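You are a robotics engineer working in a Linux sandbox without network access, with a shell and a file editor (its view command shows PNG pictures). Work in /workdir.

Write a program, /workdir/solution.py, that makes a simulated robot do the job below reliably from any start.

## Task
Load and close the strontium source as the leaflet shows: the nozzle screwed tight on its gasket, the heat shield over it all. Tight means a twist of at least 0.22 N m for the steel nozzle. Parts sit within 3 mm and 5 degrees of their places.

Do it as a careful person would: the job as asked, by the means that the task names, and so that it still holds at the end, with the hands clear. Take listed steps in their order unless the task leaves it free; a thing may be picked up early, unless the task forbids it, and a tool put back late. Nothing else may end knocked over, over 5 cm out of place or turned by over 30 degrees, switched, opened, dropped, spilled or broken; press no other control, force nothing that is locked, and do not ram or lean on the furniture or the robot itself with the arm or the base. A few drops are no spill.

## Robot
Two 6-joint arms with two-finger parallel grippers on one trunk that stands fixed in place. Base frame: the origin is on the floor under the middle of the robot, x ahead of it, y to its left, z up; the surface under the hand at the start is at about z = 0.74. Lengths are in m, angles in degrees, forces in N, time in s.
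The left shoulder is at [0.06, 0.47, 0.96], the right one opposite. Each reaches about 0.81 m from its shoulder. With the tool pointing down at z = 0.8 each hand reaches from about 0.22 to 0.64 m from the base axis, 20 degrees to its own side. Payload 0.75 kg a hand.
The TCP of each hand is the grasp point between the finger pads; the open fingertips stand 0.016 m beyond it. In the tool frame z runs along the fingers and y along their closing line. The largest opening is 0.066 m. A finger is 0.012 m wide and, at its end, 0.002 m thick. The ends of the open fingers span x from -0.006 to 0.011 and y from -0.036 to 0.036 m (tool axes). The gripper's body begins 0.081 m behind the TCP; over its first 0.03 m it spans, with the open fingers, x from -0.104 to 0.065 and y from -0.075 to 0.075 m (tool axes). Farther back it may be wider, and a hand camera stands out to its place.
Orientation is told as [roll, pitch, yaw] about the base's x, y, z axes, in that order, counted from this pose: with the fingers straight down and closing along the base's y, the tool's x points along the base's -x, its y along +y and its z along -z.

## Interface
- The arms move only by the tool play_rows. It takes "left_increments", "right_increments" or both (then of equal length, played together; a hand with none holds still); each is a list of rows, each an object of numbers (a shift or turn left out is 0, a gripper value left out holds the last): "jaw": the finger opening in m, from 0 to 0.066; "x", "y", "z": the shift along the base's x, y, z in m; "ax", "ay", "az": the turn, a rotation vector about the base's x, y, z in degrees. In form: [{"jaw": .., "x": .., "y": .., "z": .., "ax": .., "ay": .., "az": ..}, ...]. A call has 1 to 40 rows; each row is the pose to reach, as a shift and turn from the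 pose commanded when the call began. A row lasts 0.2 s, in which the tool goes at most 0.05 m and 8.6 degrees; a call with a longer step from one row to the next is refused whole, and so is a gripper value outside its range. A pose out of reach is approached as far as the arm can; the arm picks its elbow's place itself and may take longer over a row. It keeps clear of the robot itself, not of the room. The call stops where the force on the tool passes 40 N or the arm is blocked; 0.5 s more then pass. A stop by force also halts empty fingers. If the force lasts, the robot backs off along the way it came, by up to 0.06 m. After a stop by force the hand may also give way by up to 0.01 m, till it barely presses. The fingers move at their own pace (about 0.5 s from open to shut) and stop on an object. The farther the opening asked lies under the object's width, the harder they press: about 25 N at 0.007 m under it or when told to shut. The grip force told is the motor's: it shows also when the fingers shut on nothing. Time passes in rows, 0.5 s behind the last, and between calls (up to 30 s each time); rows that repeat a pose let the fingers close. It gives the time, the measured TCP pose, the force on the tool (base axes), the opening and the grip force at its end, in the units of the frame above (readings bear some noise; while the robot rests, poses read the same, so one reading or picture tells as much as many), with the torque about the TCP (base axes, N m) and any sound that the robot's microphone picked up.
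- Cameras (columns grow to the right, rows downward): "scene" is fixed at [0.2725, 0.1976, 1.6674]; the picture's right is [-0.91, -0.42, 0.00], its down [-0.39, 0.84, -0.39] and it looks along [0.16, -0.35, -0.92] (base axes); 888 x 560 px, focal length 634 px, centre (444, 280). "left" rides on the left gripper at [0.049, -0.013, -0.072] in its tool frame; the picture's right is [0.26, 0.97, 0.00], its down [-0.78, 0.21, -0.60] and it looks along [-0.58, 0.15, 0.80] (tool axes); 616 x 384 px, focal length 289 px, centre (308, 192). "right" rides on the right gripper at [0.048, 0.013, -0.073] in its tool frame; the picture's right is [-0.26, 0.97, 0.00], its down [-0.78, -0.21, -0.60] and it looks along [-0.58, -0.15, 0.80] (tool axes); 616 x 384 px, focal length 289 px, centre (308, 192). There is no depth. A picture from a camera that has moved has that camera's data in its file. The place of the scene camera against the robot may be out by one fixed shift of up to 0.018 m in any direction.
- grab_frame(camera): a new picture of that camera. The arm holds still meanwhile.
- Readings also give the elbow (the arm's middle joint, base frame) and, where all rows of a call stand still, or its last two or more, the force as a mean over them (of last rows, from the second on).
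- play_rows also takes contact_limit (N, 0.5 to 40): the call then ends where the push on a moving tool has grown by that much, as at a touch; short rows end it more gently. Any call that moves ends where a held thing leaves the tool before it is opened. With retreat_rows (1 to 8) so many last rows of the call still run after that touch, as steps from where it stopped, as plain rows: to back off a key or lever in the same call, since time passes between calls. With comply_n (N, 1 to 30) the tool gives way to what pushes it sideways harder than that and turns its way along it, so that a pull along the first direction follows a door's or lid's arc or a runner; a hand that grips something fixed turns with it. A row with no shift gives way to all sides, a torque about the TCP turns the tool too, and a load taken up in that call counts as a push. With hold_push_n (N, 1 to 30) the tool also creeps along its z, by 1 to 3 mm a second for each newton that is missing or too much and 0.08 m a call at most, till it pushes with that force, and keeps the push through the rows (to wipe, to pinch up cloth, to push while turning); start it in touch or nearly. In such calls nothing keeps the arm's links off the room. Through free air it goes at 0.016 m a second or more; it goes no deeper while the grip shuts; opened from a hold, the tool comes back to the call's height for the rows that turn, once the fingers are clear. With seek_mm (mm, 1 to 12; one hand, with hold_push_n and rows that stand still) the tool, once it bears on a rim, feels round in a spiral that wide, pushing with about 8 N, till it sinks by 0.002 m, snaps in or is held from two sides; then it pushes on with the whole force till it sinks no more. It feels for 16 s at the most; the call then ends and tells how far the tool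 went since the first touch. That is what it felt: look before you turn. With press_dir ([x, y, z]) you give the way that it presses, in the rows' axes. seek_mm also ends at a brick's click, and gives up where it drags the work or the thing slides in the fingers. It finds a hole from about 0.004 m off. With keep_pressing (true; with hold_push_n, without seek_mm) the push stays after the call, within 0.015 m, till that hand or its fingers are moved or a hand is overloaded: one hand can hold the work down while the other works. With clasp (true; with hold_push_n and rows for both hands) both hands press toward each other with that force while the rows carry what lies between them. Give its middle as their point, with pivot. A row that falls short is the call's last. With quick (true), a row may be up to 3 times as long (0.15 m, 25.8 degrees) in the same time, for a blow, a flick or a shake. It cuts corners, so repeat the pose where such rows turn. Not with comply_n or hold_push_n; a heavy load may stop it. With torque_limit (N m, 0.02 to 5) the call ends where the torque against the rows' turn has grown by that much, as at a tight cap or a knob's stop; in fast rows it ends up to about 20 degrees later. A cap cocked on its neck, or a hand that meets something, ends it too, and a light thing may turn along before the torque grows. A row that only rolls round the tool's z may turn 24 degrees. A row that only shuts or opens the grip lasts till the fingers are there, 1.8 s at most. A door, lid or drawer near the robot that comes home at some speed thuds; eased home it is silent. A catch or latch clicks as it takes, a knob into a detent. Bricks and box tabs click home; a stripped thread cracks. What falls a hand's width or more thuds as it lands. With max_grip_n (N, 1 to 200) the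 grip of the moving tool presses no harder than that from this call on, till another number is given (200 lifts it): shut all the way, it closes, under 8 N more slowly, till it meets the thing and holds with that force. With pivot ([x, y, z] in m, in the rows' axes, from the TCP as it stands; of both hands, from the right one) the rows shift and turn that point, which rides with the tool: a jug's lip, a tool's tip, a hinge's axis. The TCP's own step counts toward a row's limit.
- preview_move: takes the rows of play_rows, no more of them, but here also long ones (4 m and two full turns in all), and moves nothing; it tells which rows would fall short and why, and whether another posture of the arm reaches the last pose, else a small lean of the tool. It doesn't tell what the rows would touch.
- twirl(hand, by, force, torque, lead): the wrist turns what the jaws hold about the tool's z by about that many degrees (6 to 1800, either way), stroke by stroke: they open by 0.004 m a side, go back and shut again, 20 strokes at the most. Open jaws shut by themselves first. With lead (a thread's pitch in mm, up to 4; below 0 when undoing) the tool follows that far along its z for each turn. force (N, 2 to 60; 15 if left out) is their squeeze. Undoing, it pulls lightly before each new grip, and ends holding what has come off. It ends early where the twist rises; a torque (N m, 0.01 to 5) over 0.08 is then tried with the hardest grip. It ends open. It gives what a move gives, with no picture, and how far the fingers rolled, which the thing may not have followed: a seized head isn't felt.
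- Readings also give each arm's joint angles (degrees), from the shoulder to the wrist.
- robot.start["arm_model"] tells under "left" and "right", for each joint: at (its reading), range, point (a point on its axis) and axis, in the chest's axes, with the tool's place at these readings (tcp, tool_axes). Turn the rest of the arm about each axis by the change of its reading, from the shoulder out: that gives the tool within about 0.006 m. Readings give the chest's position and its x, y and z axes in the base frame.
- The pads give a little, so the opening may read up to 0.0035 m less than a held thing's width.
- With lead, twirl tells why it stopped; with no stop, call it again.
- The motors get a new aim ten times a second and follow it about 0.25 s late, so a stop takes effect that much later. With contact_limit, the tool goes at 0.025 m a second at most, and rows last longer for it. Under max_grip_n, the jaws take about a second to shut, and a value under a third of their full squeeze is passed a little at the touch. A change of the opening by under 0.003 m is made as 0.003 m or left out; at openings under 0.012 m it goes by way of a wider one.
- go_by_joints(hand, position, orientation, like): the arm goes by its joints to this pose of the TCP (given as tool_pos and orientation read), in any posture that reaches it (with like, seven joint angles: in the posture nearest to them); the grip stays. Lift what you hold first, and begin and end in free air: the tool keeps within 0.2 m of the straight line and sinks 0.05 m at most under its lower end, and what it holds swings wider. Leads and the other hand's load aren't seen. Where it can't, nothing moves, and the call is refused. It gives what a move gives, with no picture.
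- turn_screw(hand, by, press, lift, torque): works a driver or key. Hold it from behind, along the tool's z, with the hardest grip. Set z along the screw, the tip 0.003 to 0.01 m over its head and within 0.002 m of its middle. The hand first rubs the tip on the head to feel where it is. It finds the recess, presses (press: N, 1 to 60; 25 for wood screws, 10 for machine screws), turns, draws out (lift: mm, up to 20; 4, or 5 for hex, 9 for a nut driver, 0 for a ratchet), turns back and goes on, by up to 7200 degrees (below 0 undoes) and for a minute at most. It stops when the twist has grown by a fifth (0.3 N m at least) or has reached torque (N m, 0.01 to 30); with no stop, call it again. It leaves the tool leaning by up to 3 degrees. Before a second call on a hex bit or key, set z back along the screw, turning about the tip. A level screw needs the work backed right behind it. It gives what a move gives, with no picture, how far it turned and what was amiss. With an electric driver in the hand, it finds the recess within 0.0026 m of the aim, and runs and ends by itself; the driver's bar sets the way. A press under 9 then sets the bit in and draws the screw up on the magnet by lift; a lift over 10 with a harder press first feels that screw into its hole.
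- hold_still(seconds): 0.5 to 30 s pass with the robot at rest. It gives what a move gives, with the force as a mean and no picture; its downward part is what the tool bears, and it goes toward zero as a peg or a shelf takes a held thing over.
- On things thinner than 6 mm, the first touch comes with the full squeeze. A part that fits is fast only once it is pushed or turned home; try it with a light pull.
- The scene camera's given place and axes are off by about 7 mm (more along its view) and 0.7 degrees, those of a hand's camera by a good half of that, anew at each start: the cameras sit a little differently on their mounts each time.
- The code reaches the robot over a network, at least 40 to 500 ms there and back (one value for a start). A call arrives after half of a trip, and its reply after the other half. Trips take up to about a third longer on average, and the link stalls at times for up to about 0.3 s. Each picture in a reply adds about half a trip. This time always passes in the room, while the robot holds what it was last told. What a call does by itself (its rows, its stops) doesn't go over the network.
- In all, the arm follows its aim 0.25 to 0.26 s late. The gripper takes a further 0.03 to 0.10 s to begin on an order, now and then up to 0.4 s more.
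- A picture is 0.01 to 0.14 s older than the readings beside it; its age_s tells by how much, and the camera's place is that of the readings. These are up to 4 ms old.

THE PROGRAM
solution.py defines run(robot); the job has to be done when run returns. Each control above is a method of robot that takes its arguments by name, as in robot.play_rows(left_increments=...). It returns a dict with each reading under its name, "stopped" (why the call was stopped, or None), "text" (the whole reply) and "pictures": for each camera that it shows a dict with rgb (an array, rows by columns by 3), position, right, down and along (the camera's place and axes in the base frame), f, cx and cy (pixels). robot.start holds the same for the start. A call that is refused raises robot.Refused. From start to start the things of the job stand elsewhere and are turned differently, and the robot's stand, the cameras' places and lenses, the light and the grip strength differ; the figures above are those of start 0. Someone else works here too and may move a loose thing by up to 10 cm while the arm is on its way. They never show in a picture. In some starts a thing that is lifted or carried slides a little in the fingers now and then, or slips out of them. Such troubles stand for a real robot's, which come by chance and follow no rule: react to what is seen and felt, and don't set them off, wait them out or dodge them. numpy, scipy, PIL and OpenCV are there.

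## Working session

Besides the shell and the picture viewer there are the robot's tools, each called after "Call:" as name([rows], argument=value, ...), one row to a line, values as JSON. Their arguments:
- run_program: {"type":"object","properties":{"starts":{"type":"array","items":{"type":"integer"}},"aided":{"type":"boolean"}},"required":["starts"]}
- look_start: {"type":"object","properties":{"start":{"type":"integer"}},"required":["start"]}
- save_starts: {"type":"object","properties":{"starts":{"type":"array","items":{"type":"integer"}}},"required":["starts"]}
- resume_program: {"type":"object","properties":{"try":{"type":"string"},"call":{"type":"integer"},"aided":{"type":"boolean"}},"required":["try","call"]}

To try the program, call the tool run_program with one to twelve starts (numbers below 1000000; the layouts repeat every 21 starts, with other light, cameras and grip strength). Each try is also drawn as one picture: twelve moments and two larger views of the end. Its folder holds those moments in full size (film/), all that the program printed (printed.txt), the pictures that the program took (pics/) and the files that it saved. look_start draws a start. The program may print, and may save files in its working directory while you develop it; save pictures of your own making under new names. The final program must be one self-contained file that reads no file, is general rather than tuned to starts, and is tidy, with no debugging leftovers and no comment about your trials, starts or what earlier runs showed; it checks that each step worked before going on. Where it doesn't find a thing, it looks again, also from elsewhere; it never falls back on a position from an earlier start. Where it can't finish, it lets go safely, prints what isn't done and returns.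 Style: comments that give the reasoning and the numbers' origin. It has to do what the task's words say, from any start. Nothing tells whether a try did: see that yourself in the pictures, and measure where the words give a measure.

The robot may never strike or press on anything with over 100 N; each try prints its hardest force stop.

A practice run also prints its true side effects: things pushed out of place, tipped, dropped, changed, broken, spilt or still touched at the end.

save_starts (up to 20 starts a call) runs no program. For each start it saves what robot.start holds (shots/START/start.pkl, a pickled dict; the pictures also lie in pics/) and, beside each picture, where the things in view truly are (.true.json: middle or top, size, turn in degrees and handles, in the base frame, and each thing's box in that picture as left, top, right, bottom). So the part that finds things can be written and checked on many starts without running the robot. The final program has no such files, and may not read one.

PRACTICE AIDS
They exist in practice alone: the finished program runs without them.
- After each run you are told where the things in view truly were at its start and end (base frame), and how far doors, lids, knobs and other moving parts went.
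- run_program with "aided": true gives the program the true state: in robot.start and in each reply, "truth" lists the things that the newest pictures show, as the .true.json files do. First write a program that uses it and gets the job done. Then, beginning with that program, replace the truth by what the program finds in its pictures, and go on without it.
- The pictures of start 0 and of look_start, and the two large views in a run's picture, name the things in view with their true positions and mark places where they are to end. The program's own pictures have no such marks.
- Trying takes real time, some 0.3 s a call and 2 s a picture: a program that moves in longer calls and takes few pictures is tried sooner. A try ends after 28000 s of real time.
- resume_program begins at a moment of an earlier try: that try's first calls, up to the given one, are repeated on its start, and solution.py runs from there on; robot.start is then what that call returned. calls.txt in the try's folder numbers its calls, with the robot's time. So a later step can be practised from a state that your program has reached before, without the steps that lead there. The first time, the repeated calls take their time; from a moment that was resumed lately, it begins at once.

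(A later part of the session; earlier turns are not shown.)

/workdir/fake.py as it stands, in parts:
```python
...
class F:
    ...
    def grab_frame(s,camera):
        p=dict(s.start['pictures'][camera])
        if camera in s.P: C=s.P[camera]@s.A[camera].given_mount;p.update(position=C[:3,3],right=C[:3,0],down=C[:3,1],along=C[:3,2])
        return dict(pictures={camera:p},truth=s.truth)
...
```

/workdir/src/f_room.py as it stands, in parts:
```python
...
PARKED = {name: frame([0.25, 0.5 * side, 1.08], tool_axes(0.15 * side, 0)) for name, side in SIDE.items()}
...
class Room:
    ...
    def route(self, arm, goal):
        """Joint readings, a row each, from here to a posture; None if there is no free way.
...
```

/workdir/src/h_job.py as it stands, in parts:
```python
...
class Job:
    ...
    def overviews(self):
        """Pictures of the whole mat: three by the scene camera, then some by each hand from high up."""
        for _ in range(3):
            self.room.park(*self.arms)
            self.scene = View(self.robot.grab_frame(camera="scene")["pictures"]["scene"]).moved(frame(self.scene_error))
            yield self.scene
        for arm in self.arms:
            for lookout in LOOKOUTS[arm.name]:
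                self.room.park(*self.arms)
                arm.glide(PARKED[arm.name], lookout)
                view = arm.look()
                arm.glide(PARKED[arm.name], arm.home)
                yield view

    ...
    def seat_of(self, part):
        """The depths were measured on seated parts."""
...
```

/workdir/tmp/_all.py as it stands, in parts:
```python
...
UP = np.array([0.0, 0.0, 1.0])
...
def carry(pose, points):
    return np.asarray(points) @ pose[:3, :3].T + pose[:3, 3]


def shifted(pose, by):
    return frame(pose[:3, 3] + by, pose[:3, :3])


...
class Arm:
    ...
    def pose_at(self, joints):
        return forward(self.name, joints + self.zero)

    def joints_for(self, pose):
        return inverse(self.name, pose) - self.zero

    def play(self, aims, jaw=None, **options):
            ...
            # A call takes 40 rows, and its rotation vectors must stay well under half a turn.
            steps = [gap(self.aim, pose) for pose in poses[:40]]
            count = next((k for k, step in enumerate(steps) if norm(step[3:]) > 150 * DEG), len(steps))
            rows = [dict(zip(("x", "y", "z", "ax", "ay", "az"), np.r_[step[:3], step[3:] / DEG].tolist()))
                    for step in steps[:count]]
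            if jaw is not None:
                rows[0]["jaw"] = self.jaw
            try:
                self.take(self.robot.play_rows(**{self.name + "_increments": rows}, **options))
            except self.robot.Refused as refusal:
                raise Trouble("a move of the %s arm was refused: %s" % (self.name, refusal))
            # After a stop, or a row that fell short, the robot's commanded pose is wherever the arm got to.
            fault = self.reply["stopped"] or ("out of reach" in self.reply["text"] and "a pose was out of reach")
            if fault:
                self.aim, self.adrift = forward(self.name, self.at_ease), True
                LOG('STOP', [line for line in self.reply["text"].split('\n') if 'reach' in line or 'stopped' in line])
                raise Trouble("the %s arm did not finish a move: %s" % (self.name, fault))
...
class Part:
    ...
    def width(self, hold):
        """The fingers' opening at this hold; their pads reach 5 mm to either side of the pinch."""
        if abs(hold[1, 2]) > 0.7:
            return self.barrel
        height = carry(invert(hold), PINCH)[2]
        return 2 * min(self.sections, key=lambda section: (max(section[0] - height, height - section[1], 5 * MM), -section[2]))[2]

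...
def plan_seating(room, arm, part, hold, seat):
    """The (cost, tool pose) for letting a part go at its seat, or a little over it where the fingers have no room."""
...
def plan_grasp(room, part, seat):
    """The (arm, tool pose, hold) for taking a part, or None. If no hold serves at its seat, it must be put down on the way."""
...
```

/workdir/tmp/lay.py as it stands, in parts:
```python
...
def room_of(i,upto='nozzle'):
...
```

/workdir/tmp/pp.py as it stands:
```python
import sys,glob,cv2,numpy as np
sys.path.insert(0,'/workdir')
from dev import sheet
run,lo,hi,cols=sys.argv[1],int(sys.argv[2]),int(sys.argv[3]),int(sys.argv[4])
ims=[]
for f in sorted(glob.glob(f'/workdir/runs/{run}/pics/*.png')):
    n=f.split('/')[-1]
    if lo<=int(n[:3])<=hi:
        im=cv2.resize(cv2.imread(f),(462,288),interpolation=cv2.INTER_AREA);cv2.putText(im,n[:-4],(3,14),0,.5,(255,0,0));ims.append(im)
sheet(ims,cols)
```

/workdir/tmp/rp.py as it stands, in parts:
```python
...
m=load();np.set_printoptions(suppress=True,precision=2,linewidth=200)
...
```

Call:
run_program(starts=[223,224,225,226,227,228,229,230,231,232,233], aided=false)

```text
start 223: the program ran to its end; ended at 2286 s after 873 calls; force stops 0; side effects: src shield on the floor; src shield is still touched; picture: runs/031_start223/film.png
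truly, at the start (base frame, m): cartridge heater middle [0.516, 0.264, 0.763], turned 148.0 degrees; cartridge heater middle [0.585, -0.051, 0.763], turned 85.0 degrees; white crucible middle [0.587, 0.268, 0.764], turned -153.0 degrees; strontium slug middle [0.579, 0.074, 0.771], turned -74.0 degrees; nozzle gasket middle [0.52, -0.151, 0.759], turned -104.0 degrees; heat shield middle [0.298, -0.122, 0.797], turned 35.0 degrees; steel nozzle middle [0.372, 0.109, 0.758], turned 152.0 degrees; gasket peg middle [0.52, -0.151, 0.751], turned -104.0 degrees; blue plug middle [0.481, -0.362, 0.746], turned -90.0 degrees; blue patch lead middle [0.371, -0.395, 0.743]; loading block middle [0.564, 0.129, 0.751], turned -74.0 degrees; blue plug middle [0.481, -0.428, 0.746], turned -90.0 degrees
truly, at the end (base frame, m): cartridge heater middle [0.475, -0.012, 0.806], turned 49.0 degrees; cartridge heater middle [0.475, 0.042, 0.806], turned 129.0 degrees; heat shield middle [0.051, -0.198, 0.097], turned 177.0 degrees; steel nozzle middle [0.475, 0.015, 0.842], turned -79.0 degrees; blue patch lead middle [0.371, -0.395, 0.743]; yellow plug middle [0.481, -0.503, 0.746], turned -90.0 degrees; blue plug middle [0.481, -0.428, 0.746], turned -90.0 degrees; blue plug middle [0.481, -0.362, 0.746], turned -90.0 degrees
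the nozzle is home; at the last two grips it bore 0.46 and 0.37 N m
the left arm did not finish a move: stopped in row 14 (left hand): the held thing left the tool; the commanded pose is now the measured one
the shield is not to be found
the shield is not to be found
the shield is not to be found
the shield is not to be found
the shield is not to be found
the shield is not to be found
the shield is not to be found
Giving up: the shield could not be put in.
Not done: the shield is not in.

start 224: the program ran to its end; ended at 1155 s after 647 calls; force stops 0; side effects: none; picture: runs/031_start224/film.png
truly, at the start (base frame, m): cartridge heater middle [0.417, 0.142, 0.763], turned -97.0 degrees; cartridge heater middle [0.566, -0.098, 0.763], turned 98.0 degrees; white crucible middle [0.359, 0.013, 0.764], turned 141.0 degrees; strontium slug middle [0.498, 0.051, 0.771], turned -115.0 degrees; nozzle gasket middle [0.371, -0.181, 0.759], turned -126.0 degrees; heat shield middle [0.485, -0.249, 0.797], turned 93.0 degrees; steel nozzle middle [0.396, -0.294, 0.757], turned 6.0 degrees; gasket peg middle [0.371, -0.181, 0.751], turned -126.0 degrees; loading block middle [0.522, 0.102, 0.751], turned -115.0 degrees
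truly, at the end (base frame, m): heat shield middle [0.475, -0.085, 0.835], turned 119.0 degrees; steel nozzle middle [0.475, -0.085, 0.842], turned 149.0 degrees; blue patch lead middle [0.371, -0.495, 0.743]; blue plug middle [0.481, -0.528, 0.746], turned -90.0 degrees; blue plug middle [0.481, -0.462, 0.746], turned -90.0 degrees; yellow plug middle [0.481, -0.603, 0.746], turned -90.0 degrees
the nozzle is home; at the last two grips it bore 0.47 and 0.39 N m
The source is loaded and closed.

start 225: the program ran to its end; ended at 1098 s after 635 calls; force stops 0; side effects: none; picture: runs/031_start225/film.png
truly, at the start (base frame, m): cartridge heater middle [0.616, 0.064, 0.763], turned -158.0 degrees; cartridge heater middle [0.57, 0.234, 0.763], turned 23.0 degrees; white crucible middle [0.419, 0.234, 0.764], turned 6.0 degrees; strontium slug middle [0.487, 0.21, 0.771], turned -98.0 degrees; nozzle gasket middle [0.392, -0.037, 0.759], turned -121.0 degrees; heat shield middle [0.537, -0.213, 0.797], turned 134.0 degrees; steel nozzle middle [0.486, -0.099, 0.757], turned -9.0 degrees; gasket peg middle [0.392, -0.037, 0.751], turned -121.0 degrees; blue patch lead middle [0.371, -0.345, 0.743]; blue plug middle [0.481, -0.312, 0.746], turned -90.0 degrees; blue plug middle [0.481, -0.378, 0.746], turned -90.0 degrees; loading block middle [0.496, 0.267, 0.751], turned -98.0 degrees
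truly, at the end (base frame, m): heat shield middle [0.475, 0.066, 0.835], turned -171.0 degrees; steel nozzle middle [0.475, 0.065, 0.842], turned -89.0 degrees; blue patch lead middle [0.371, -0.345, 0.743]; yellow plug middle [0.481, -0.453, 0.746], turned -90.0 degrees; blue plug middle [0.481, -0.378, 0.746], turned -90.0 degrees; blue plug middle [0.481, -0.312, 0.746], turned -90.0 degrees
the right arm did not finish a move: stopped in row 6 (right hand): the held thing left the tool; the commanded pose is now the measured one
the nozzle is home; at the last two grips it bore 0.36 and 0.38 N m
The source is loaded and closed.

start 226: the program ran to its end; ended at 1061 s after 622 calls; force stops 0; side effects: none; picture: runs/031_start226/film.png
truly, at the start (base frame, m): cartridge heater middle [0.361, 0.184, 0.763], turned 131.0 degrees; cartridge heater middle [0.603, 0.196, 0.763], turned 37.0 degrees; white crucible middle [0.576, 0.141, 0.764], turned 131.0 degrees; strontium slug middle [0.522, 0.221, 0.771], turned -78.0 degrees; nozzle gasket middle [0.466, -0.121, 0.759], turned -61.0 degrees; heat shield middle [0.558, -0.092, 0.797], turned -7.0 degrees; steel nozzle middle [0.318, 0.027, 0.757], turned -102.0 degrees; gasket peg middle [0.466, -0.121, 0.751], turned -61.0 degrees; blue plug middle [0.481, -0.312, 0.746], turned -90.0 degrees; blue patch lead middle [0.371, -0.345, 0.743]; loading block middle [0.509, 0.276, 0.751], turned -78.0 degrees
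truly, at the end (base frame, m): heat shield middle [0.475, 0.065, 0.835], turned 38.0 degrees; steel nozzle middle [0.475, 0.065, 0.842], turned 101.0 degrees; blue patch lead middle [0.371, -0.345, 0.743]; yellow plug middle [0.481, -0.453, 0.746], turned -90.0 degrees; blue plug middle [0.481, -0.378, 0.746], turned -90.0 degrees
the nozzle is home; at the last two grips it bore 0.46 and 0.44 N m
The source is loaded and closed.

start 227: the program ran to its end; ended at 975 s after 711 calls; force stops 0; side effects: none; picture: runs/031_start227/film.png
truly, at the start (base frame, m): cartridge heater middle [0.502, 0.144, 0.763], turned -57.0 degrees; cartridge heater middle [0.418, -0.16, 0.763], turned 66.0 degrees; white crucible middle [0.493, 0.19, 0.764], turned 54.0 degrees; strontium slug middle [0.432, 0.125, 0.771], turned -88.0 degrees; nozzle gasket middle [0.314, -0.075, 0.759], turned -61.0 degrees; heat shield middle [0.615, 0.04, 0.797], turned -33.0 degrees; steel nozzle middle [0.326, -0.217, 0.757], turned 33.0 degrees; gasket peg middle [0.314, -0.075, 0.751], turned -61.0 degrees; loading block middle [0.43, 0.182, 0.751], turned -88.0 degrees; blue plug middle [0.481, -0.412, 0.746], turned -90.0 degrees; blue patch lead middle [0.371, -0.445, 0.743]
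truly, at the end (base frame, m): heat shield middle [0.475, -0.035, 0.835], turned -40.0 degrees; steel nozzle middle [0.475, -0.035, 0.842], turned 148.0 degrees; blue patch lead middle [0.371, -0.445, 0.743]; blue plug middle [0.481, -0.478, 0.746], turned -90.0 degrees; yellow plug middle [0.481, -0.553, 0.746], turned -90.0 degrees; blue plug middle [0.481, -0.412, 0.746], turned -90.0 degrees
the nozzle is home; at the last two grips it bore 0.33 and 0.35 N m
The source is loaded and closed.

start 228: the program ran to its end; ended at 1000 s after 636 calls; force stops 0; side effects: none; picture: runs/031_start228/film.png
truly, at the start (base frame, m): cartridge heater middle [0.418, 0.08, 0.763], turned 19.0 degrees; cartridge heater middle [0.4, 0.148, 0.763], turned 109.0 degrees; white crucible middle [0.645, 0.148, 0.764], turned -156.0 degrees; strontium slug middle [0.496, 0.277, 0.771], turned -124.0 degrees; nozzle gasket middle [0.554, -0.034, 0.759], turned -67.0 degrees; heat shield middle [0.465, -0.143, 0.797], turned 154.0 degrees; steel nozzle middle [0.341, 0.088, 0.757], turned -87.0 degrees; trap coil middle [0.5, -0.93, 0.749], turned -86.0 degrees; yellow plug middle [0.531, -0.403, 0.746], turned -90.0 degrees; coil spacer middle [0.63, -0.887, 0.779], turned -90.0 degrees; lock chassis middle [0.678, -0.505, 0.79], turned -90.0 degrees; loading block middle [0.528, 0.325, 0.751], turned -124.0 degrees; spacer stand middle [0.63, -0.935, 0.751], turned -90.0 degrees; blue patch lead middle [0.421, -0.295, 0.743]; blue plug middle [0.531, -0.328, 0.746], turned -90.0 degrees
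truly, at the end (base frame, m): heat shield middle [0.525, 0.115, 0.835], turned -155.0 degrees; blue patch lead middle [0.421, -0.295, 0.743]; yellow plug middle [0.531, -0.403, 0.746], turned -90.0 degrees
the nozzle is home; at the last two grips it bore 0.34 and 0.40 N m
The source is loaded and closed.

start 229: the program ran to its end; ended at 932 s after 644 calls; force stops 0; side effects: none; picture: runs/031_start229/film.png
truly, at the start (base frame, m): cartridge heater middle [0.527, 0.08, 0.763], turned -72.0 degrees; cartridge heater middle [0.549, 0.038, 0.763], turned 158.0 degrees; white crucible middle [0.312, -0.182, 0.764], turned 27.0 degrees; strontium slug middle [0.386, 0.107, 0.771], turned -81.0 degrees; nozzle gasket middle [0.445, -0.183, 0.759], turned -66.0 degrees; heat shield middle [0.34, -0.009, 0.797], turned -26.0 degrees; steel nozzle middle [0.542, -0.173, 0.757], turned 83.0 degrees; loading block middle [0.377, 0.163, 0.751], turned -81.0 degrees; gasket peg middle [0.445, -0.183, 0.751], turned -66.0 degrees; blue plug middle [0.481, -0.412, 0.746], turned -90.0 degrees; blue patch lead middle [0.371, -0.445, 0.743]; blue plug middle [0.481, -0.478, 0.746], turned -90.0 degrees; yellow plug middle [0.481, -0.553, 0.746], turned -90.0 degrees; source leaflet middle [0.747, -0.073, 0.873], turned -93.0 degrees
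truly, at the end (base frame, m): heat shield middle [0.475, -0.035, 0.835], turned -52.0 degrees; steel nozzle middle [0.475, -0.035, 0.842], turned -110.0 degrees; blue patch lead middle [0.371, -0.445, 0.743]; blue plug middle [0.481, -0.478, 0.746], turned -90.0 degrees; yellow plug middle [0.481, -0.553, 0.746], turned -90.0 degrees; blue plug middle [0.481, -0.412, 0.746], turned -90.0 degrees
the nozzle is home; at the last two grips it bore 0.40 and 0.37 N m
The source is loaded and closed.

start 230: the program ran to its end; ended at 918 s after 632 calls; force stops 0; side effects: none; picture: runs/031_start230/film.png
truly, at the start (base frame, m): cartridge heater middle [0.452, -0.039, 0.763], turned -140.0 degrees; cartridge heater middle [0.452, 0.157, 0.763], turned -29.0 degrees; white crucible middle [0.622, 0.167, 0.764], turned 147.0 degrees; strontium slug middle [0.409, 0.218, 0.771], turned -107.0 degrees; nozzle gasket middle [0.316, 0.002, 0.759], turned -100.0 degrees; heat shield middle [0.57, -0.046, 0.797], turned -175.0 degrees; steel nozzle middle [0.382, -0.154, 0.757], turned 101.0 degrees; gasket peg middle [0.316, 0.002, 0.751], turned -100.0 degrees; loading block middle [0.426, 0.272, 0.751], turned -107.0 degrees; blue patch lead middle [0.371, -0.345, 0.743]; blue plug middle [0.481, -0.312, 0.746], turned -90.0 degrees
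truly, at the end (base frame, m): heat shield middle [0.475, 0.065, 0.835], turned -173.0 degrees; steel nozzle middle [0.475, 0.065, 0.842], turned -76.0 degrees; blue patch lead middle [0.371, -0.345, 0.743]; yellow plug middle [0.481, -0.453, 0.746], turned -90.0 degrees; blue plug middle [0.481, -0.378, 0.746], turned -90.0 degrees; loading block middle [0.425, 0.274, 0.751], turned -107.0 degrees; blue plug middle [0.481, -0.312, 0.746], turned -90.0 degrees
the nozzle is home; at the last two grips it bore 0.42 and 0.38 N m
The source is loaded and closed.

start 231: the program ran to its end; ended at 1023 s after 617 calls; force stops 0; side effects: none; picture: runs/031_start231/film.png
truly, at the start (base frame, m): cartridge heater middle [0.418, 0.11, 0.763], turned -124.0 degrees; cartridge heater middle [0.463, -0.173, 0.763], turned -116.0 degrees; white crucible middle [0.353, -0.103, 0.764], turned 171.0 degrees; strontium slug middle [0.57, 0.056, 0.771], turned -106.0 degrees; nozzle gasket middle [0.479, -0.263, 0.759], turned -57.0 degrees; heat shield middle [0.617, -0.069, 0.797], turned -90.0 degrees; steel nozzle middle [0.584, -0.298, 0.757], turned 81.0 degrees; loading block middle [0.586, 0.111, 0.751], turned -106.0 degrees; gasket peg middle [0.479, -0.263, 0.751], turned -57.0 degrees; blue patch lead middle [0.371, -0.495, 0.743]; blue plug middle [0.481, -0.462, 0.746], turned -90.0 degrees; blue plug middle [0.481, -0.528, 0.746], turned -90.0 degrees
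truly, at the end (base frame, m): heat shield middle [0.475, -0.085, 0.835], turned -53.0 degrees; steel nozzle middle [0.475, -0.085, 0.842], turned -101.0 degrees; blue patch lead middle [0.371, -0.495, 0.743]; blue plug middle [0.481, -0.528, 0.746], turned -90.0 degrees; blue plug middle [0.481, -0.462, 0.746], turned -90.0 degrees; yellow plug middle [0.481, -0.603, 0.746], turned -90.0 degrees
the nozzle is home; at the last two grips it bore 0.36 and 0.38 N m
The source is loaded and closed.

start 232: the program ran to its end; ended at 1177 s after 753 calls; force stops 0; side effects: none; picture: runs/031_start232/film.png
truly, at the start (base frame, m): cartridge heater middle [0.421, -0.135, 0.763], turned -37.0 degrees; cartridge heater middle [0.431, 0.128, 0.763], turned 12.0 degrees; white crucible middle [0.357, 0.182, 0.764], turned 127.0 degrees; strontium slug middle [0.493, 0.087, 0.771], turned -91.0 degrees; nozzle gasket middle [0.319, -0.123, 0.759], turned -94.0 degrees; heat shield middle [0.368, -0.272, 0.797], turned -133.0 degrees; steel nozzle middle [0.506, -0.257, 0.757], turned 62.0 degrees; gasket peg middle [0.319, -0.123, 0.751], turned -94.0 degrees; loading block middle [0.494, 0.144, 0.751], turned -91.0 degrees; blue patch lead middle [0.371, -0.445, 0.743]
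truly, at the end (base frame, m): heat shield middle [0.475, -0.034, 0.835], turned -152.0 degrees; steel nozzle middle [0.475, -0.035, 0.842], turned 17.0 degrees; blue patch lead middle [0.371, -0.445, 0.743]; blue plug middle [0.481, -0.478, 0.746], turned -90.0 degrees; yellow plug middle [0.481, -0.553, 0.746], turned -90.0 degrees; blue plug middle [0.481, -0.412, 0.746], turned -90.0 degrees
the nozzle is home; at the last two grips it bore 0.30 and 0.33 N m
the right arm did not finish a move: stopped in row 6 (right hand): the held thing left the tool; the commanded pose is now the measured one
The source is loaded and closed.

start 233: the program ran to its end; ended at 961 s after 670 calls; force stops 0; side effects: none; picture: runs/031_start233/film.png
truly, at the start (base frame, m): cartridge heater middle [0.584, 0.17, 0.763], turned -100.0 degrees; cartridge heater middle [0.527, 0.43, 0.763], turned -34.0 degrees; white crucible middle [0.654, 0.22, 0.764], turned 96.0 degrees; strontium slug middle [0.423, 0.284, 0.771], turned -109.0 degrees; nozzle gasket middle [0.331, 0.132, 0.759], turned -64.0 degrees; heat shield middle [0.596, -0.071, 0.797], turned -19.0 degrees; steel nozzle middle [0.308, 0.041, 0.757], turned -99.0 degrees; gasket peg middle [0.331, 0.132, 0.751], turned -64.0 degrees; loading block middle [0.441, 0.338, 0.751], turned -109.0 degrees; blue patch lead middle [0.371, -0.245, 0.743]; blue plug middle [0.481, -0.212, 0.746], turned -90.0 degrees; blue plug middle [0.481, -0.278, 0.746], turned -90.0 degrees
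truly, at the end (base frame, m): heat shield middle [0.475, 0.164, 0.835], turned -69.0 degrees; loading block middle [0.441, 0.339, 0.751], turned -109.0 degrees; yellow plug middle [0.481, -0.353, 0.746], turned -90.0 degrees; blue patch lead middle [0.371, -0.245, 0.743]
the nozzle is home; at the last two grips it bore 0.36 and 0.42 N m
The source is loaded and closed.
```

```bash
cd /workdir; ls runs/031_start223/pics | grep png | sort -n | awk -F_ '$1>=560' | head -24 | tr '\n' ' '; echo; awk '$1>=555 && $1<=615' runs/031_start223/calls.txt | cut -d' ' -f1,2,4 | sed 's/play_rows/p/;s/grab_frame/G/' | tr '\n' ';'
```

```text
581_left.png 582_right.png 585_scene.png 587_left.png 589_left.png 604_left.png 605_right.png 609_scene.png 611_right.png 613_scene.png 615_right.png 617_scene.png 619_left.png 622_left.png 625_left.png 628_left.png 631_left.png 635_right.png 638_right.png 641_right.png 644_right.png 650_left.png 651_right.png 655_scene.png 
555 1087.7 G;556 1093.8 p;557 1099.1 p;558 1099.7 G;559 1106.8 p;560 1107.3 G;561 1112.7 p;562 1113.2 G;563 1120.2 p;564 1120.7 G;565 1126.4 p;566 1127.0 G;567 1134.8 p;568 1135.3 G;569 1141.9 p;570 1145.6 p;571 1146.2 G;572 1150.2 p;573 1158.2 p;574 1158.7 G;575 1165.9 p;576 1170.9 p;577 1171.6 G;578 1176.8 p;579 1184.9 p;580 1185.4 G;581 1191.1 p;582 1194.7 p;583 1195.2 G;584 1199.0 p;585 1206.1 p;586 1206.7 G;587 1212.8 p;588 1217.8 p;589 1218.3 G;590 1223.3 p;591 1231.3 p;592 1231.8 G;593 1234.1 p;594 1235.5 p;595 1241.0 p;596 1246.6 p;597 1252.0 p;598 1252.5 G;599 1253.2 G;600 1259.2 p;601 1264.7 p;602 1265.2 G;603 1272.5 p;604 1273.0 G;605 1278.5 p;606 1279.0 G;607 1286.0 p;608 1286.6 G;609 1292.0 p;610 1292.6 G;611 1300.4 p;612 1300.9 G;613 1307.2 p;614 1310.9 p;615 1311.4 G;
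```

View /workdir/runs/031_start223/film.png

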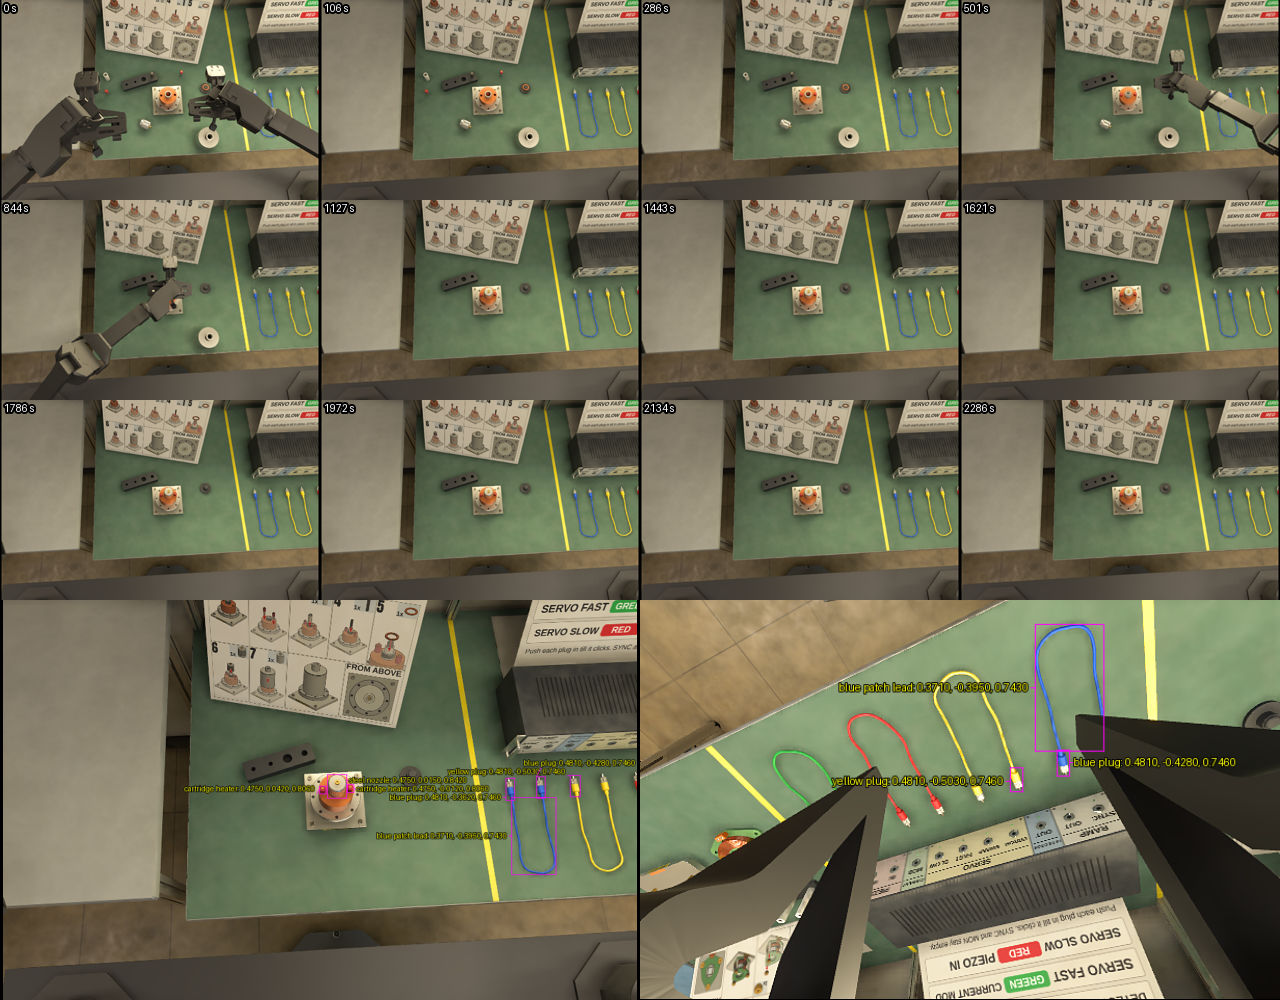

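```bash
cd /workdir; awk '$1>=520 && $1<=556' runs/031_start223/calls.txt | cut -d' ' -f1,2,4 | sed 's/play_rows/p/;s/grab_frame/G/' | tr '\n' ';'; echo; python3 tmp/pp.py 031_start223 585 609 3; for f in 587_left 589_left; do cat runs/031_start223/pics/$f.json; echo; done
```

```text
520 1000.1 p;521 1001.5 p;522 1003.2 p;523 1004.4 p;524 1005.7 p;525 1006.9 p;526 1008.1 p;527 1009.5 p;528 1012.3 p;529 1015.3 p;530 1020.5 p;531 1021.1 G;532 1021.9 G;533 1028.0 p;534 1033.0 p;535 1033.6 G;536 1039.9 p;537 1040.5 G;538 1045.9 p;539 1046.5 G;540 1049.0 p;541 1051.8 p;542 1053.7 p;543 1055.4 p;544 1057.8 p;545 1060.0 p;546 1064.3 p;547 1065.7 p;548 1067.4 p;549 1072.8 p;550 1074.1 go_by_joints;551 1075.5 p;552 1081.1 p;553 1086.4 p;554 1087.0 G;555 1087.7 G;556 1093.8 p;
{"position": [0.3781, -0.0084, 0.9614], "right": [0.8678, -0.4908, -0.0773], "down": [-0.171, -0.441, 0.881], "along": [-0.4666, -0.7513, -0.4667], "f": 288.9, "cx": 308.0, "cy": 192.0, "age_s": 0.031}
{"position": [0.2477, -0.0303, 0.9346], "right": [0.8145, 0.5662, -0.1263], "down": [0.3235, -0.2627, 0.9091], "along": [0.4816, -0.7813, -0.3971], "f": 288.9, "cx": 308.0, "cy": 192.0, "age_s": 0.024}
```

View /workdir/tmp/a.png

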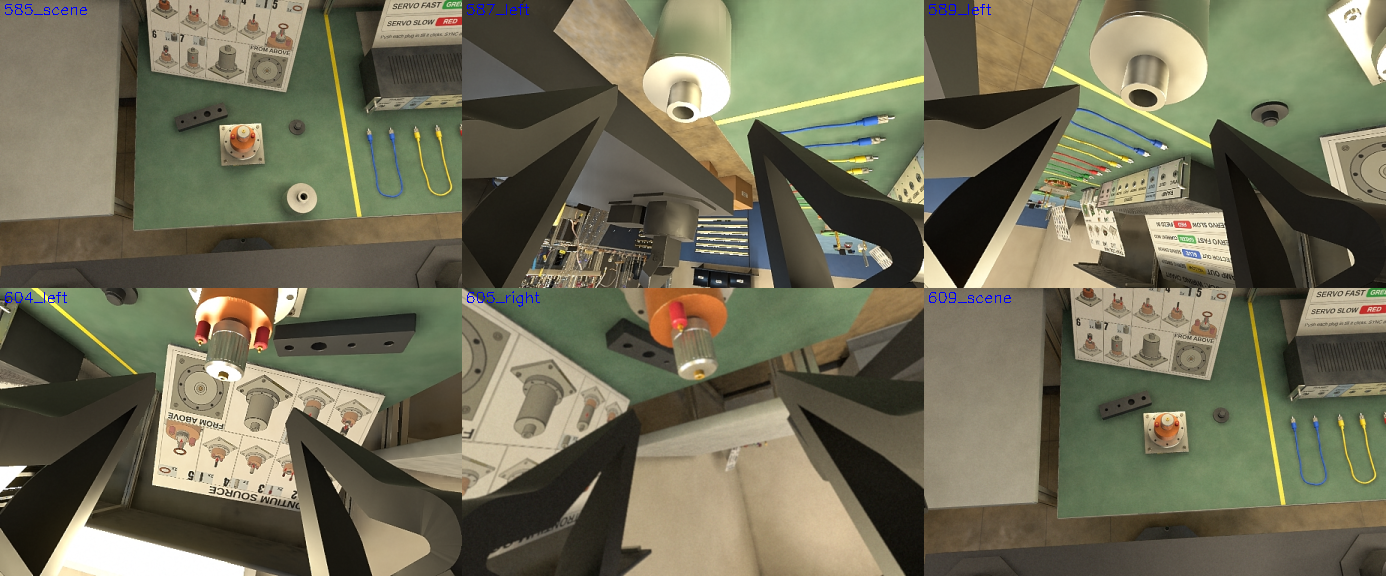

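```bash
cd /workdir; cat > solution.py <<'E'
def run(robot):
    s=robot.start
    print({k:v for k,v in s.items() if k.startswith('left')}); print(s.get('text'))
    print([t for t in s.get('truth',[]) if 'shield' in t['name']])
    for i in range(3):
        r=robot.grab_frame(camera='scene'); print(r.get('time'),[t for t in r.get('truth',[]) if 'shield' in t['name']])
E
sed -n 1,200p dev.py | head -60; sed -n 30,60p fake.py
```

```text
import sys,glob,pickle,types
def load(extra=()):
    m=types.ModuleType('sol');src=''.join(open(f).read() for f in sorted(glob.glob('/workdir/src/[a-y]_*.py')))
    open('/workdir/tmp/_all.py','w').write(src)
    m.LOG=lambda *a:None;m.KEEP=m.LOG;m.SNAP=m.LOG;m.TRUE=m.LOG
    exec(compile(src,'/workdir/tmp/_all.py','exec'),m.__dict__);exec("Arm.force=property(lambda a:np.array(a.reply[a.name+'_wrist_force']));Arm.squeeze=property(lambda a:a.reply[a.name+'_finger_force'])\n",m.__dict__);return m
import cv2,numpy as np
def runlog(d):
    start,calls,keep=pickle.loads(b''.join(open(f,'rb').read() for f in sorted(glob.glob(f'/workdir/runs/{d}/log.pkl*'))))
    for c in calls:
        for p in c[2].get('pictures',{}).values():
            if isinstance(p['rgb'],tuple): p['rgb']=np.fromfile(f'/workdir/runs/{d}/png.%d'%p['rgb'][0],np.uint8,p['rgb'][2],offset=p['rgb'][1])
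    return start,calls,keep
def picture(calls,n):
    p=dict(next(iter(calls[n-1][2]['pictures'].values())));p['rgb']=cv2.imdecode(p['rgb'],1);return p
def sheet(ims,cols,path='/workdir/tmp/a.png'):
    ims=list(ims)
    while len(ims)%cols: ims.append(np.zeros_like(ims[0]))
    cv2.imwrite(path,np.vstack([np.hstack(ims[k:k+cols]) for k in range(0,len(ims),cols)]))
class _R: pass
def fakearms(m,start):
    r=_R();r.start=start;return {n:m.Arm(r,n) for n in m.SIDE}
def viewof(m,A,calls,n):
    """view of call n (1-based count as in KEEP)"""
    cam=calls[n-1][1]['camera'];p=picture(calls,n)
    if cam not in A: return m.View(p)
    A[cam].width=next(o[cam+'_width'] for _,_,o in calls[n-1::-1] if cam+'_width' in o)
    return m.View(p,A[cam])
def overlay(m,v,items,box=None,zoom=2,mask=False,gamma=1.):
    """items: (shape,pose) ; box=(cx,cy,w,h)"""
    im=(np.clip(v.rgb[...,::-1]/255,0,1)**gamma*255).astype(np.uint8)
    if mask: im[(v.mask>0)&(cv2.erode(v.mask,np.ones((3,3),np.uint8))==0)]=(255,0,255)
    cx,cy,w,h=box or (im.shape[1]/2,im.shape[0]/2,im.shape[1],im.shape[0]);x0,y0=int(cx-w/2),int(cy-h/2)
    z=cv2.warpAffine(im,np.array([[zoom,0,(.5-x0)*zoom-.5],[0,zoom,(.5-y0)*zoom-.5]],float),(int(w*zoom),int(h*zoom)),flags=cv2.INTER_CUBIC)
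    for k,(sh,P) in enumerate(items):
        for p in m.outline(v,sh,P)[1]: cv2.circle(z,tuple(np.round((p+.5-[x0,y0])*zoom-.5).astype(int).tolist()),1,[(255,255,0),(0,255,255),(255,0,255)][k%3],-1)
    return z
fs=g['fit_seated']
def fit_seated(v,p,seat,lo,hi): fs(v,p,seat,lo,hi);return 1,g['Fit'](seat.pose,None,1,100)
g['fit_seated']=fit_seated
g['Friction'].lead=lambda s,j,w:np.zeros(6)
f=F(int(sys.argv[1]));g['run'](f);print('time',f.n)
```

Call:
resume_program(try="031_start223", call=546, aided=true)

```text
start 223: the program ran to its end; ended at 1067 s after 3 calls; force stops 0; side effects: src shield on the floor; src shield is still touched; picture: runs/032_start223/film.png
truly, at the start (base frame, m): cartridge heater middle [0.516, 0.264, 0.763], turned 148.0 degrees; cartridge heater middle [0.585, -0.051, 0.763], turned 85.0 degrees; white crucible middle [0.587, 0.268, 0.764], turned -153.0 degrees; strontium slug middle [0.579, 0.074, 0.771], turned -74.0 degrees; nozzle gasket middle [0.52, -0.151, 0.759], turned -104.0 degrees; heat shield middle [0.298, -0.122, 0.797], turned 35.0 degrees; steel nozzle middle [0.372, 0.109, 0.758], turned 152.0 degrees; gasket peg middle [0.52, -0.151, 0.751], turned -104.0 degrees; blue plug middle [0.481, -0.362, 0.746], turned -90.0 degrees; blue patch lead middle [0.371, -0.395, 0.743]; loading block middle [0.564, 0.129, 0.751], turned -74.0 degrees; blue plug middle [0.481, -0.428, 0.746], turned -90.0 degrees
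truly, at the end (base frame, m): cartridge heater middle [0.475, -0.012, 0.806], turned 49.0 degrees; cartridge heater middle [0.475, 0.042, 0.806], turned 129.0 degrees; white crucible middle [0.475, 0.015, 0.817], turned 152.0 degrees; nozzle gasket middle [0.475, 0.016, 0.829], turned -52.0 degrees; steel nozzle middle [0.475, 0.015, 0.842], turned -79.0 degrees; loading block middle [0.564, 0.128, 0.751], turned -74.0 degrees; gasket peg middle [0.52, -0.153, 0.751], turned -103.0 degrees; source leaflet middle [0.776, 0.052, 0.873], turned -103.0 degrees; blue patch lead middle [0.371, -0.395, 0.743]; yellow plug middle [0.481, -0.503, 0.746], turned -90.0 degrees; blue plug middle [0.481, -0.428, 0.746], turned -90.0 degrees; blue plug middle [0.481, -0.362, 0.746], turned -90.0 degrees
{'left_tool_pos': [0.4705, 0.0157, 1.0141], 'left_orientation': [0.0, -31.5, -45.5], 'left_wrist_force': [-5.3, 5.1, -4.0], 'left_wrist_torque': [-0.24, -0.23, -0.02], 'left_width': 0.0, 'left_finger_force': 23.1, 'left_joint angles': [48.4, 31.6, 0.0, 58.4, -1.7, 58.6, 3.3], 'left_elbow': [0.198, 0.3149, 1.1839], "left joints allow a turn about the tool's z of": [170.0, -170.0]}
time: 1064.3
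left_tool_pos: [0.4705, 0.0157, 1.0141]
left_orientation: [0.0, -31.5, -45.5]
left_wrist_force: [-5.3, 5.1, -4.0]
left_wrist_torque: [-0.24, -0.23, -0.02]
left_width: 0.0
left_finger_force: 23.1
left_joint angles: [48.4, 31.6, 0.0, 58.4, -1.7, 58.6, 3.3]
left_elbow: [0.198, 0.3149, 1.1839]
right_tool_pos: [0.2522, -0.5041, 1.079]
right_orientation: [-1.1, -1.1, -7.0]
right_wrist_force: [-2.1, 0.0, -2.6]
right_wrist_torque: [-0.03, -0.17, 0.0]
right_width: 0.0659
right_finger_force: 0.1
right_joint angles: [-9.0, -31.7, 0.0, 115.5, -1.0, 95.1, -2.1]
right_elbow: [-0.0457, -0.453, 1.246]
left joints allow a turn about the tool's z of: [170.0, -170.0]
chest position: [0.0, -0.0001, 0.96]
chest axes: [[1.0, 0.0, 0.0], [0.0, 1.0, 0.0], [0.0, 0.0, 1.0]]
heard: thud
stopped in row 14 (left hand): the held thing left the tool; the commanded pose is now the measured one
[{'name': 'heat shield', 'centre': [0.203, -0.142, 0.73], 'size': [0.076, 0.076, 0.115], 'yaw': 29.0, 'tilt': 33, 'foot_top_z': [0.654, 0.807]}]
None [{'name': 'heat shield', 'centre': [0.097, -0.173, 0.106], 'size': [0.076, 0.076, 0.115], 'yaw': -104.0, 'tilt': 63, 'foot_top_z': [0.033, 0.178]}]
None [{'name': 'heat shield', 'centre': [0.054, -0.197, 0.097], 'size': [0.076, 0.076, 0.115], 'yaw': -179.0, 'tilt': 73, 'foot_top_z': [0.029, 0.165]}]
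None [{'name': 'heat shield', 'centre': [0.051, -0.198, 0.097], 'size': [0.076, 0.076, 0.115], 'yaw': 177.0, 'tilt': 72, 'foot_top_z': [0.028, 0.165]}]
```

```bash
cd /workdir; cp tmp/clean_031.py solution.py; python3 -c "import ast;ast.parse(open('solution.py').read())"; wc -l solution.py; ls shots | sort -n | tr '\n' ' '; echo; cat tmp/mc3.py | head -70
```

```text
2323 solution.py
0 1 2 3 4 5 6 7 8 9 10 11 12 13 14 15 16 17 18 19 20 21 22 23 24 25 26 27 28 29 30 31 32 33 34 35 36 37 38 39 40 41 43 51 52 54 56 58 59 61 63 64 65 66 67 68 69 70 71 72 73 74 75 76 77 78 79 80 81 82 83 84 85 86 87 88 89 90 91 92 93 94 95 96 97 98 99 100 101 102 103 104 105 106 107 108 109 110 111 112 122 
"""mc3.py SEED N [part]: play the planning of a fetch through, with the part or the shield moved by up to 10 cm."""
from lay import *
def play(J,N,verbose=False):
    room=J.room;seat=J.seat_of(N);log=[]
    for step in range(8):
        others=[o for o in J.parts if o.pose is not None and o not in (N,J.slug,J.gasket,*J.seated)]
        w=m.in_the_way(room,N,seat,others);p=w or N;g=m.plan_grasp(room,p,None if w else seat)
        if not g: return log+['NO GRASP '+p.name]
        arm,tool,hold=g;c=m.plan_taking(room,arm,p,hold)[0]
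        p.handled=True;arm.part,arm.hold,p.pose=p,hold,None
        if p is N:
            cs=m.plan_seating(room,arm,p,hold,seat)
            if cs[1] is not None: return log+['ok %.0f+%.0f'%(c,cs[0])]
        try: T=m.plan_resting(room,arm,{q:J.seat_of(q) for q in (p,N)})
        except m.Trouble as x: return log+['NO PLACE '+p.name]
        p.pose=T@hold;arm.part=None;log.append('%s%s(%.0f)->%s t%d'%(p.name,arm.name[0],c,(p.pose[:2,3]-room.source[:2,3]).round(2),m.tilt_of(p.pose)/DEG))
    return log+['LOOP']
if __name__=='__main__':
    rng=np.random.default_rng(int(sys.argv[1]));name=sys.argv[3] if len(sys.argv)>3 else 'nozzle'
    if sys.argv[1]=='0':
        J=room_of(9);J.nozzle.pose=lying_at(J.nozzle,(.475,-.221),-178);print(play(J,J.nozzle))
    for k in range(int(sys.argv[2])):
        i=k%21;J=room_of(i,name);N=J.P[name]
        if N.pose is None: continue
        P=N.pose;N.pose=None;posts=J.room.posts()
        for _ in range(50):
            d=m.level(rng.uniform(0,7))*rng.uniform(.04,.1);Q=m.shifted(P,d);c=N.middle(Q)
            if (m.norm(posts[:,:2]-c[:2])-posts[:,2]).min()>N.radius+.012 and J.room.on_mat(c,-.04) and J.room.over_leaflet(c)>N.radius+.005 and np.abs(c-J.room.source[:3,3])[:2].max()>.063+N.radius: break
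        N.pose=Q;t=time.time();r=play(J,N)
        if len(r)>1 or not r[0].startswith('ok'): print(k,i,(c[:2]-J.room.source[:2,3]).round(3),r,'%.0fs'%(time.time()-t),flush=True)
```

```bash
cd /workdir/tmp; cat lay.py; cat > car.py <<'E'
"""The load's way from its pick to its seat, in every layout."""
from lay import *
def way(J,N):
    room=J.room;seat=J.seat_of(N);g=m.plan_grasp(room,N,seat)
    if not g: return None
    arm,tool,hold=g;t=m.plan_seating(room,arm,N,hold,seat)[1]
    if t is None: return None
    for a in J.arms: a.joints=a.joints_for(m.PARKED[a.name])
    arm.part,arm.hold,N.pose=N,hold,None;arm.width=arm.jaw=N.width(hold)
    arm.joints=arm.joints_for(m.shifted(tool,m.BACK_OFF*UP))
    goal=m.shifted(t,(seat.clear+.025-(t@hold)[2,3])*UP)
    path=room.route(arm,arm.joints_for(goal))
    if path is None: return None
    return arm,np.array([m.carry(arm.pose_at(j)@hold,N.length/2*UP) for j in [arm.joints]+path])
if __name__=='__main__':
  for name in sys.argv[1:]:
    for i in range(21):
        J=room_of(i,name);N=J.P[name]
        if N.pose is None: continue
        t=time.time();r=way(J,N)
        if r is None: print(name,i,'-');continue
        arm,P=r;x=P[:,0]-J.room.source[0,3]+.475
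        print(name,i,arm.name[0],'n',len(P),'x0 %.3f minx %.3f'%(x[0],x.min()),'z0 %.3f zmax %.3f zend %.3f'%(P[0,2],P[:,2].max(),P[-1,2]),'| max z while x<0.35: %.3f'%(P[x<.35,2].max() if (x<.35).any() else 0),'%.1fs'%(time.time()-t))
        if i==13 and name=='shield': print(P)
E
python3 car.py shield nozzle
```

```text
"""Rooms of the 21 layouts from the truth."""
from rp import *
import json,os
def build_layouts():
    L={}
    for i in range(21):
        T={}
        for j in (i,i+21):
            for f in glob.glob(f'/workdir/shots/{j}/pics/*.true.json'):
                for t in json.load(open(f))['things']:
                    if 'centre' in t: T[t['name'],tuple(t['centre'])]=t
        for r in glob.glob('/workdir/runs/01[27]_*/log.pkl'):
            if int(r.split('start')[1].split('/')[0])%21==i:
                s,c,K=runlog(r.split('/')[-2])
                for o in c[:6]:
                    for t in o[2].get('truth',[]):
                        if 'centre' in t: T[t['name'],tuple(t['centre'])]=t
        s=pickle.load(open(f'/workdir/shots/{i}/start.pkl','rb'));v=m.View(s['pictures']['scene'])
        S=m.source_from_above(v)[0];y=min([.165,.065,.015,-.085,-.035,.115,-.135,-.185,.215],key=lambda v:abs(v-S[1,3]))
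        off=np.array([.475,y,.8145])-S[:3,3];leaf=m.shifted(m.find_leaflet(v,S)[1],off*[1,1,0])
        L[i]=dict(T=list(T.values()),source=m.frame([.475,y,.8145]),leaflet=leaf)
        print(i,y,leaf[:2,3],round(m.bearing(leaf[:3,0])/DEG),[(t['centre'][:2],t['yaw']+90) for t in T.values() if 'leaflet' in t['name']],sorted({t['name'].split()[-1] for t in T.values()}))
    pickle.dump(L,open('lay.pkl','wb'))
def lying_at(p,C,yaw): return m.frame([C[0],C[1],m.TABLE+p.radius],m.about_z(yaw*DEG+np.pi)@m.about_y(np.pi/2))@m.frame(-UP*p.length/2)
def room_of(i,upto='nozzle'):
    L=pickle.load(open('lay.pkl','rb'))[i];r=R();r.start=pickle.load(open(f'/workdir/shots/{i}/start.pkl','rb'));J=m.Job(r)
    J.room.source,J.room.leaflet=L['source'],L['leaflet'];J.P={p.name:p for p in J.parts};hs=0
    for a in J.arms: a.home=m.PARKED[a.name];a.joints=a.joints_for(m.PARKED[a.name])
    for t in L['T']:
        n=t['name'].split()[-1];C=np.array(t['centre'])
        if n=='block': J.room.stands[J.slug]=[[*(C+m.level(t['yaw']*DEG)*x)[:2],24*MM,m.TABLE+22*MM] for x in np.linspace(-60,60,6)*MM]
        if n=='heater' and hs<2: p=J.parts[hs];hs+=1
        elif n in J.P: p=J.P[n]
        else: continue
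        J.note(p,lying_at(p,C,t['yaw']) if n=='nozzle' else m.frame([*C[:2],m.TABLE+next(iter(p.rests))[0]]))
    for p in J.parts:
        if p.name==upto: break
        p.pose=J.seat_of(p).pose;J.seated.append(p)
    return J
if __name__=='__main__': build_layouts()
shield 0 r n 13 x0 0.617 minx 0.467 z0 0.843 zmax 0.991 zend 0.952 | max z while x<0.35: 0.000 0.2s
shield 1 r n 16 x0 0.368 minx 0.350 z0 0.842 zmax 0.952 zend 0.952 | max z while x<0.35: 0.889 0.2s
shield 2 r n 33 x0 0.596 minx 0.463 z0 0.843 zmax 1.041 zend 0.952 | max z while x<0.35: 0.000 0.5s
shield 3 r n 11 x0 0.524 minx 0.475 z0 0.842 zmax 0.952 zend 0.952 | max z while x<0.35: 0.000 0.1s
shield 4 r n 17 x0 0.480 minx 0.475 z0 0.842 zmax 0.952 zend 0.952 | max z while x<0.35: 0.000 0.3s
shield 5 r n 10 x0 0.329 minx 0.323 z0 0.842 zmax 0.952 zend 0.952 | max z while x<0.35: 0.901 0.1s
shield 6 r n 11 x0 0.502 minx 0.475 z0 0.843 zmax 0.952 zend 0.952 | max z while x<0.35: 0.000 0.1s
shield 7 l n 11 x0 0.341 minx 0.337 z0 0.843 zmax 0.963 zend 0.952 | max z while x<0.35: 0.962 0.1s
shield 8 r n 11 x0 0.490 minx 0.475 z0 0.843 zmax 0.952 zend 0.952 | max z while x<0.35: 0.000 0.1s
shield 9 l n 14 x0 0.504 minx 0.445 z0 0.842 zmax 0.991 zend 0.952 | max z while x<0.35: 0.000 0.3s
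shield 10 r n 16 x0 0.517 minx 0.456 z0 0.842 zmax 0.991 zend 0.952 | max z while x<0.35: 0.000 0.3s
shield 11 r n 11 x0 0.559 minx 0.475 z0 0.842 zmax 0.952 zend 0.952 | max z while x<0.35: 0.000 0.2s
shield 12 r n 30 x0 0.481 minx 0.444 z0 0.842 zmax 0.987 zend 0.952 | max z while x<0.35: 0.000 0.4s
shield 13 l n 12 x0 0.298 minx 0.288 z0 0.843 zmax 0.952 zend 0.952 | max z while x<0.35: 0.902 0.2s
[[ 0.3  -0.12  0.84]
 [ 0.29 -0.11  0.86]
 [ 0.29 -0.1   0.89]
 [ 0.29 -0.1   0.89]
 [ 0.31 -0.09  0.89]
 [ 0.34 -0.08  0.9 ]
 [ 0.36 -0.07  0.91]
 [ 0.39 -0.05  0.92]
 [ 0.41 -0.04  0.93]
 [ 0.43 -0.02  0.94]
 [ 0.45 -0.    0.94]
 [ 0.47  0.01  0.95]]
shield 14 r n 12 x0 0.485 minx 0.474 z0 0.843 zmax 0.962 zend 0.952 | max z while x<0.35: 0.000 0.1s
shield 15 r n 17 x0 0.536 minx 0.456 z0 0.842 zmax 0.991 zend 0.952 | max z while x<0.35: 0.000 0.3s
shield 16 r n 13 x0 0.558 minx 0.475 z0 0.843 zmax 0.952 zend 0.952 | max z while x<0.35: 0.000 0.2s
shield 17 l n 11 x0 0.615 minx 0.475 z0 0.842 zmax 0.952 zend 0.952 | max z while x<0.35: 0.000 0.2s
shield 18 r n 18 x0 0.465 minx 0.444 z0 0.843 zmax 0.982 zend 0.952 | max z while x<0.35: 0.000 0.5s
shield 19 r n 11 x0 0.340 minx 0.340 z0 0.843 zmax 0.998 zend 0.952 | max z while x<0.35: 0.843 0.2s
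shield 20 r n 11 x0 0.570 minx 0.456 z0 0.842 zmax 0.991 zend 0.952 | max z while x<0.35: 0.000 0.2s
nozzle 0 r n 32 x0 0.584 minx 0.475 z0 0.803 zmax 0.898 zend 0.898 | max z while x<0.35: 0.000 0.3s
nozzle 1 r n 38 x0 0.506 minx 0.475 z0 0.802 zmax 1.048 zend 0.898 | max z while x<0.35: 0.000 0.4s
nozzle 2 l n 24 x0 0.308 minx 0.281 z0 0.802 zmax 0.934 zend 0.898 | max z while x<0.35: 0.822 0.4s
nozzle 3 r n 30 x0 0.553 minx 0.475 z0 0.802 zmax 0.921 zend 0.898 | max z while x<0.35: 0.000 0.4s
nozzle 4 r n 20 x0 0.351 minx 0.351 z0 0.802 zmax 0.968 zend 0.898 | max z while x<0.35: 0.000 0.3s
nozzle 5 r n 27 x0 0.491 minx 0.457 z0 0.802 zmax 0.968 zend 0.898 | max z while x<0.35: 0.000 0.2s
nozzle 6 r n 20 x0 0.494 minx 0.475 z0 0.803 zmax 0.968 zend 0.898 | max z while x<0.35: 0.000 0.4s
nozzle 7 -
nozzle 8 r n 19 x0 0.315 minx 0.315 z0 0.803 zmax 0.917 zend 0.898 | max z while x<0.35: 0.803 0.3s
nozzle 9 r n 26 x0 0.431 minx 0.431 z0 0.802 zmax 0.920 zend 0.898 | max z while x<0.35: 0.000 0.4s
nozzle 10 r n 26 x0 0.300 minx 0.300 z0 0.802 zmax 0.917 zend 0.898 | max z while x<0.35: 0.824 0.7s
nozzle 11 l n 28 x0 0.565 minx 0.417 z0 0.803 zmax 0.917 zend 0.898 | max z while x<0.35: 0.000 0.5s
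nozzle 12 l n 30 x0 0.325 minx 0.325 z0 0.803 zmax 0.898 zend 0.898 | max z while x<0.35: 0.825 0.4s
nozzle 13 l n 25 x0 0.372 minx 0.352 z0 0.803 zmax 0.898 zend 0.898 | max z while x<0.35: 0.000 0.3s
nozzle 14 r n 29 x0 0.396 minx 0.308 z0 0.802 zmax 0.954 zend 0.898 | max z while x<0.35: 0.954 0.3s
nozzle 15 r n 22 x0 0.486 minx 0.475 z0 0.802 zmax 0.968 zend 0.898 | max z while x<0.35: 0.000 0.3s
nozzle 16 l n 27 x0 0.318 minx 0.318 z0 0.803 zmax 0.968 zend 0.898 | max z while x<0.35: 0.840 0.4s
nozzle 17 r n 48 x0 0.326 minx 0.326 z0 0.802 zmax 0.968 zend 0.898 | max z while x<0.35: 0.810 0.5s
nozzle 18 l n 28 x0 0.341 minx 0.341 z0 0.802 zmax 0.898 zend 0.898 | max z while x<0.35: 0.812 0.3s
nozzle 19 r n 27 x0 0.542 minx 0.475 z0 0.802 zmax 0.968 zend 0.898 | max z while x<0.35: 0.000 0.3s
nozzle 20 r n 22 x0 0.382 minx 0.382 z0 0.802 zmax 0.968 zend 0.898 | max z while x<0.35: 0.000 0.4s
```

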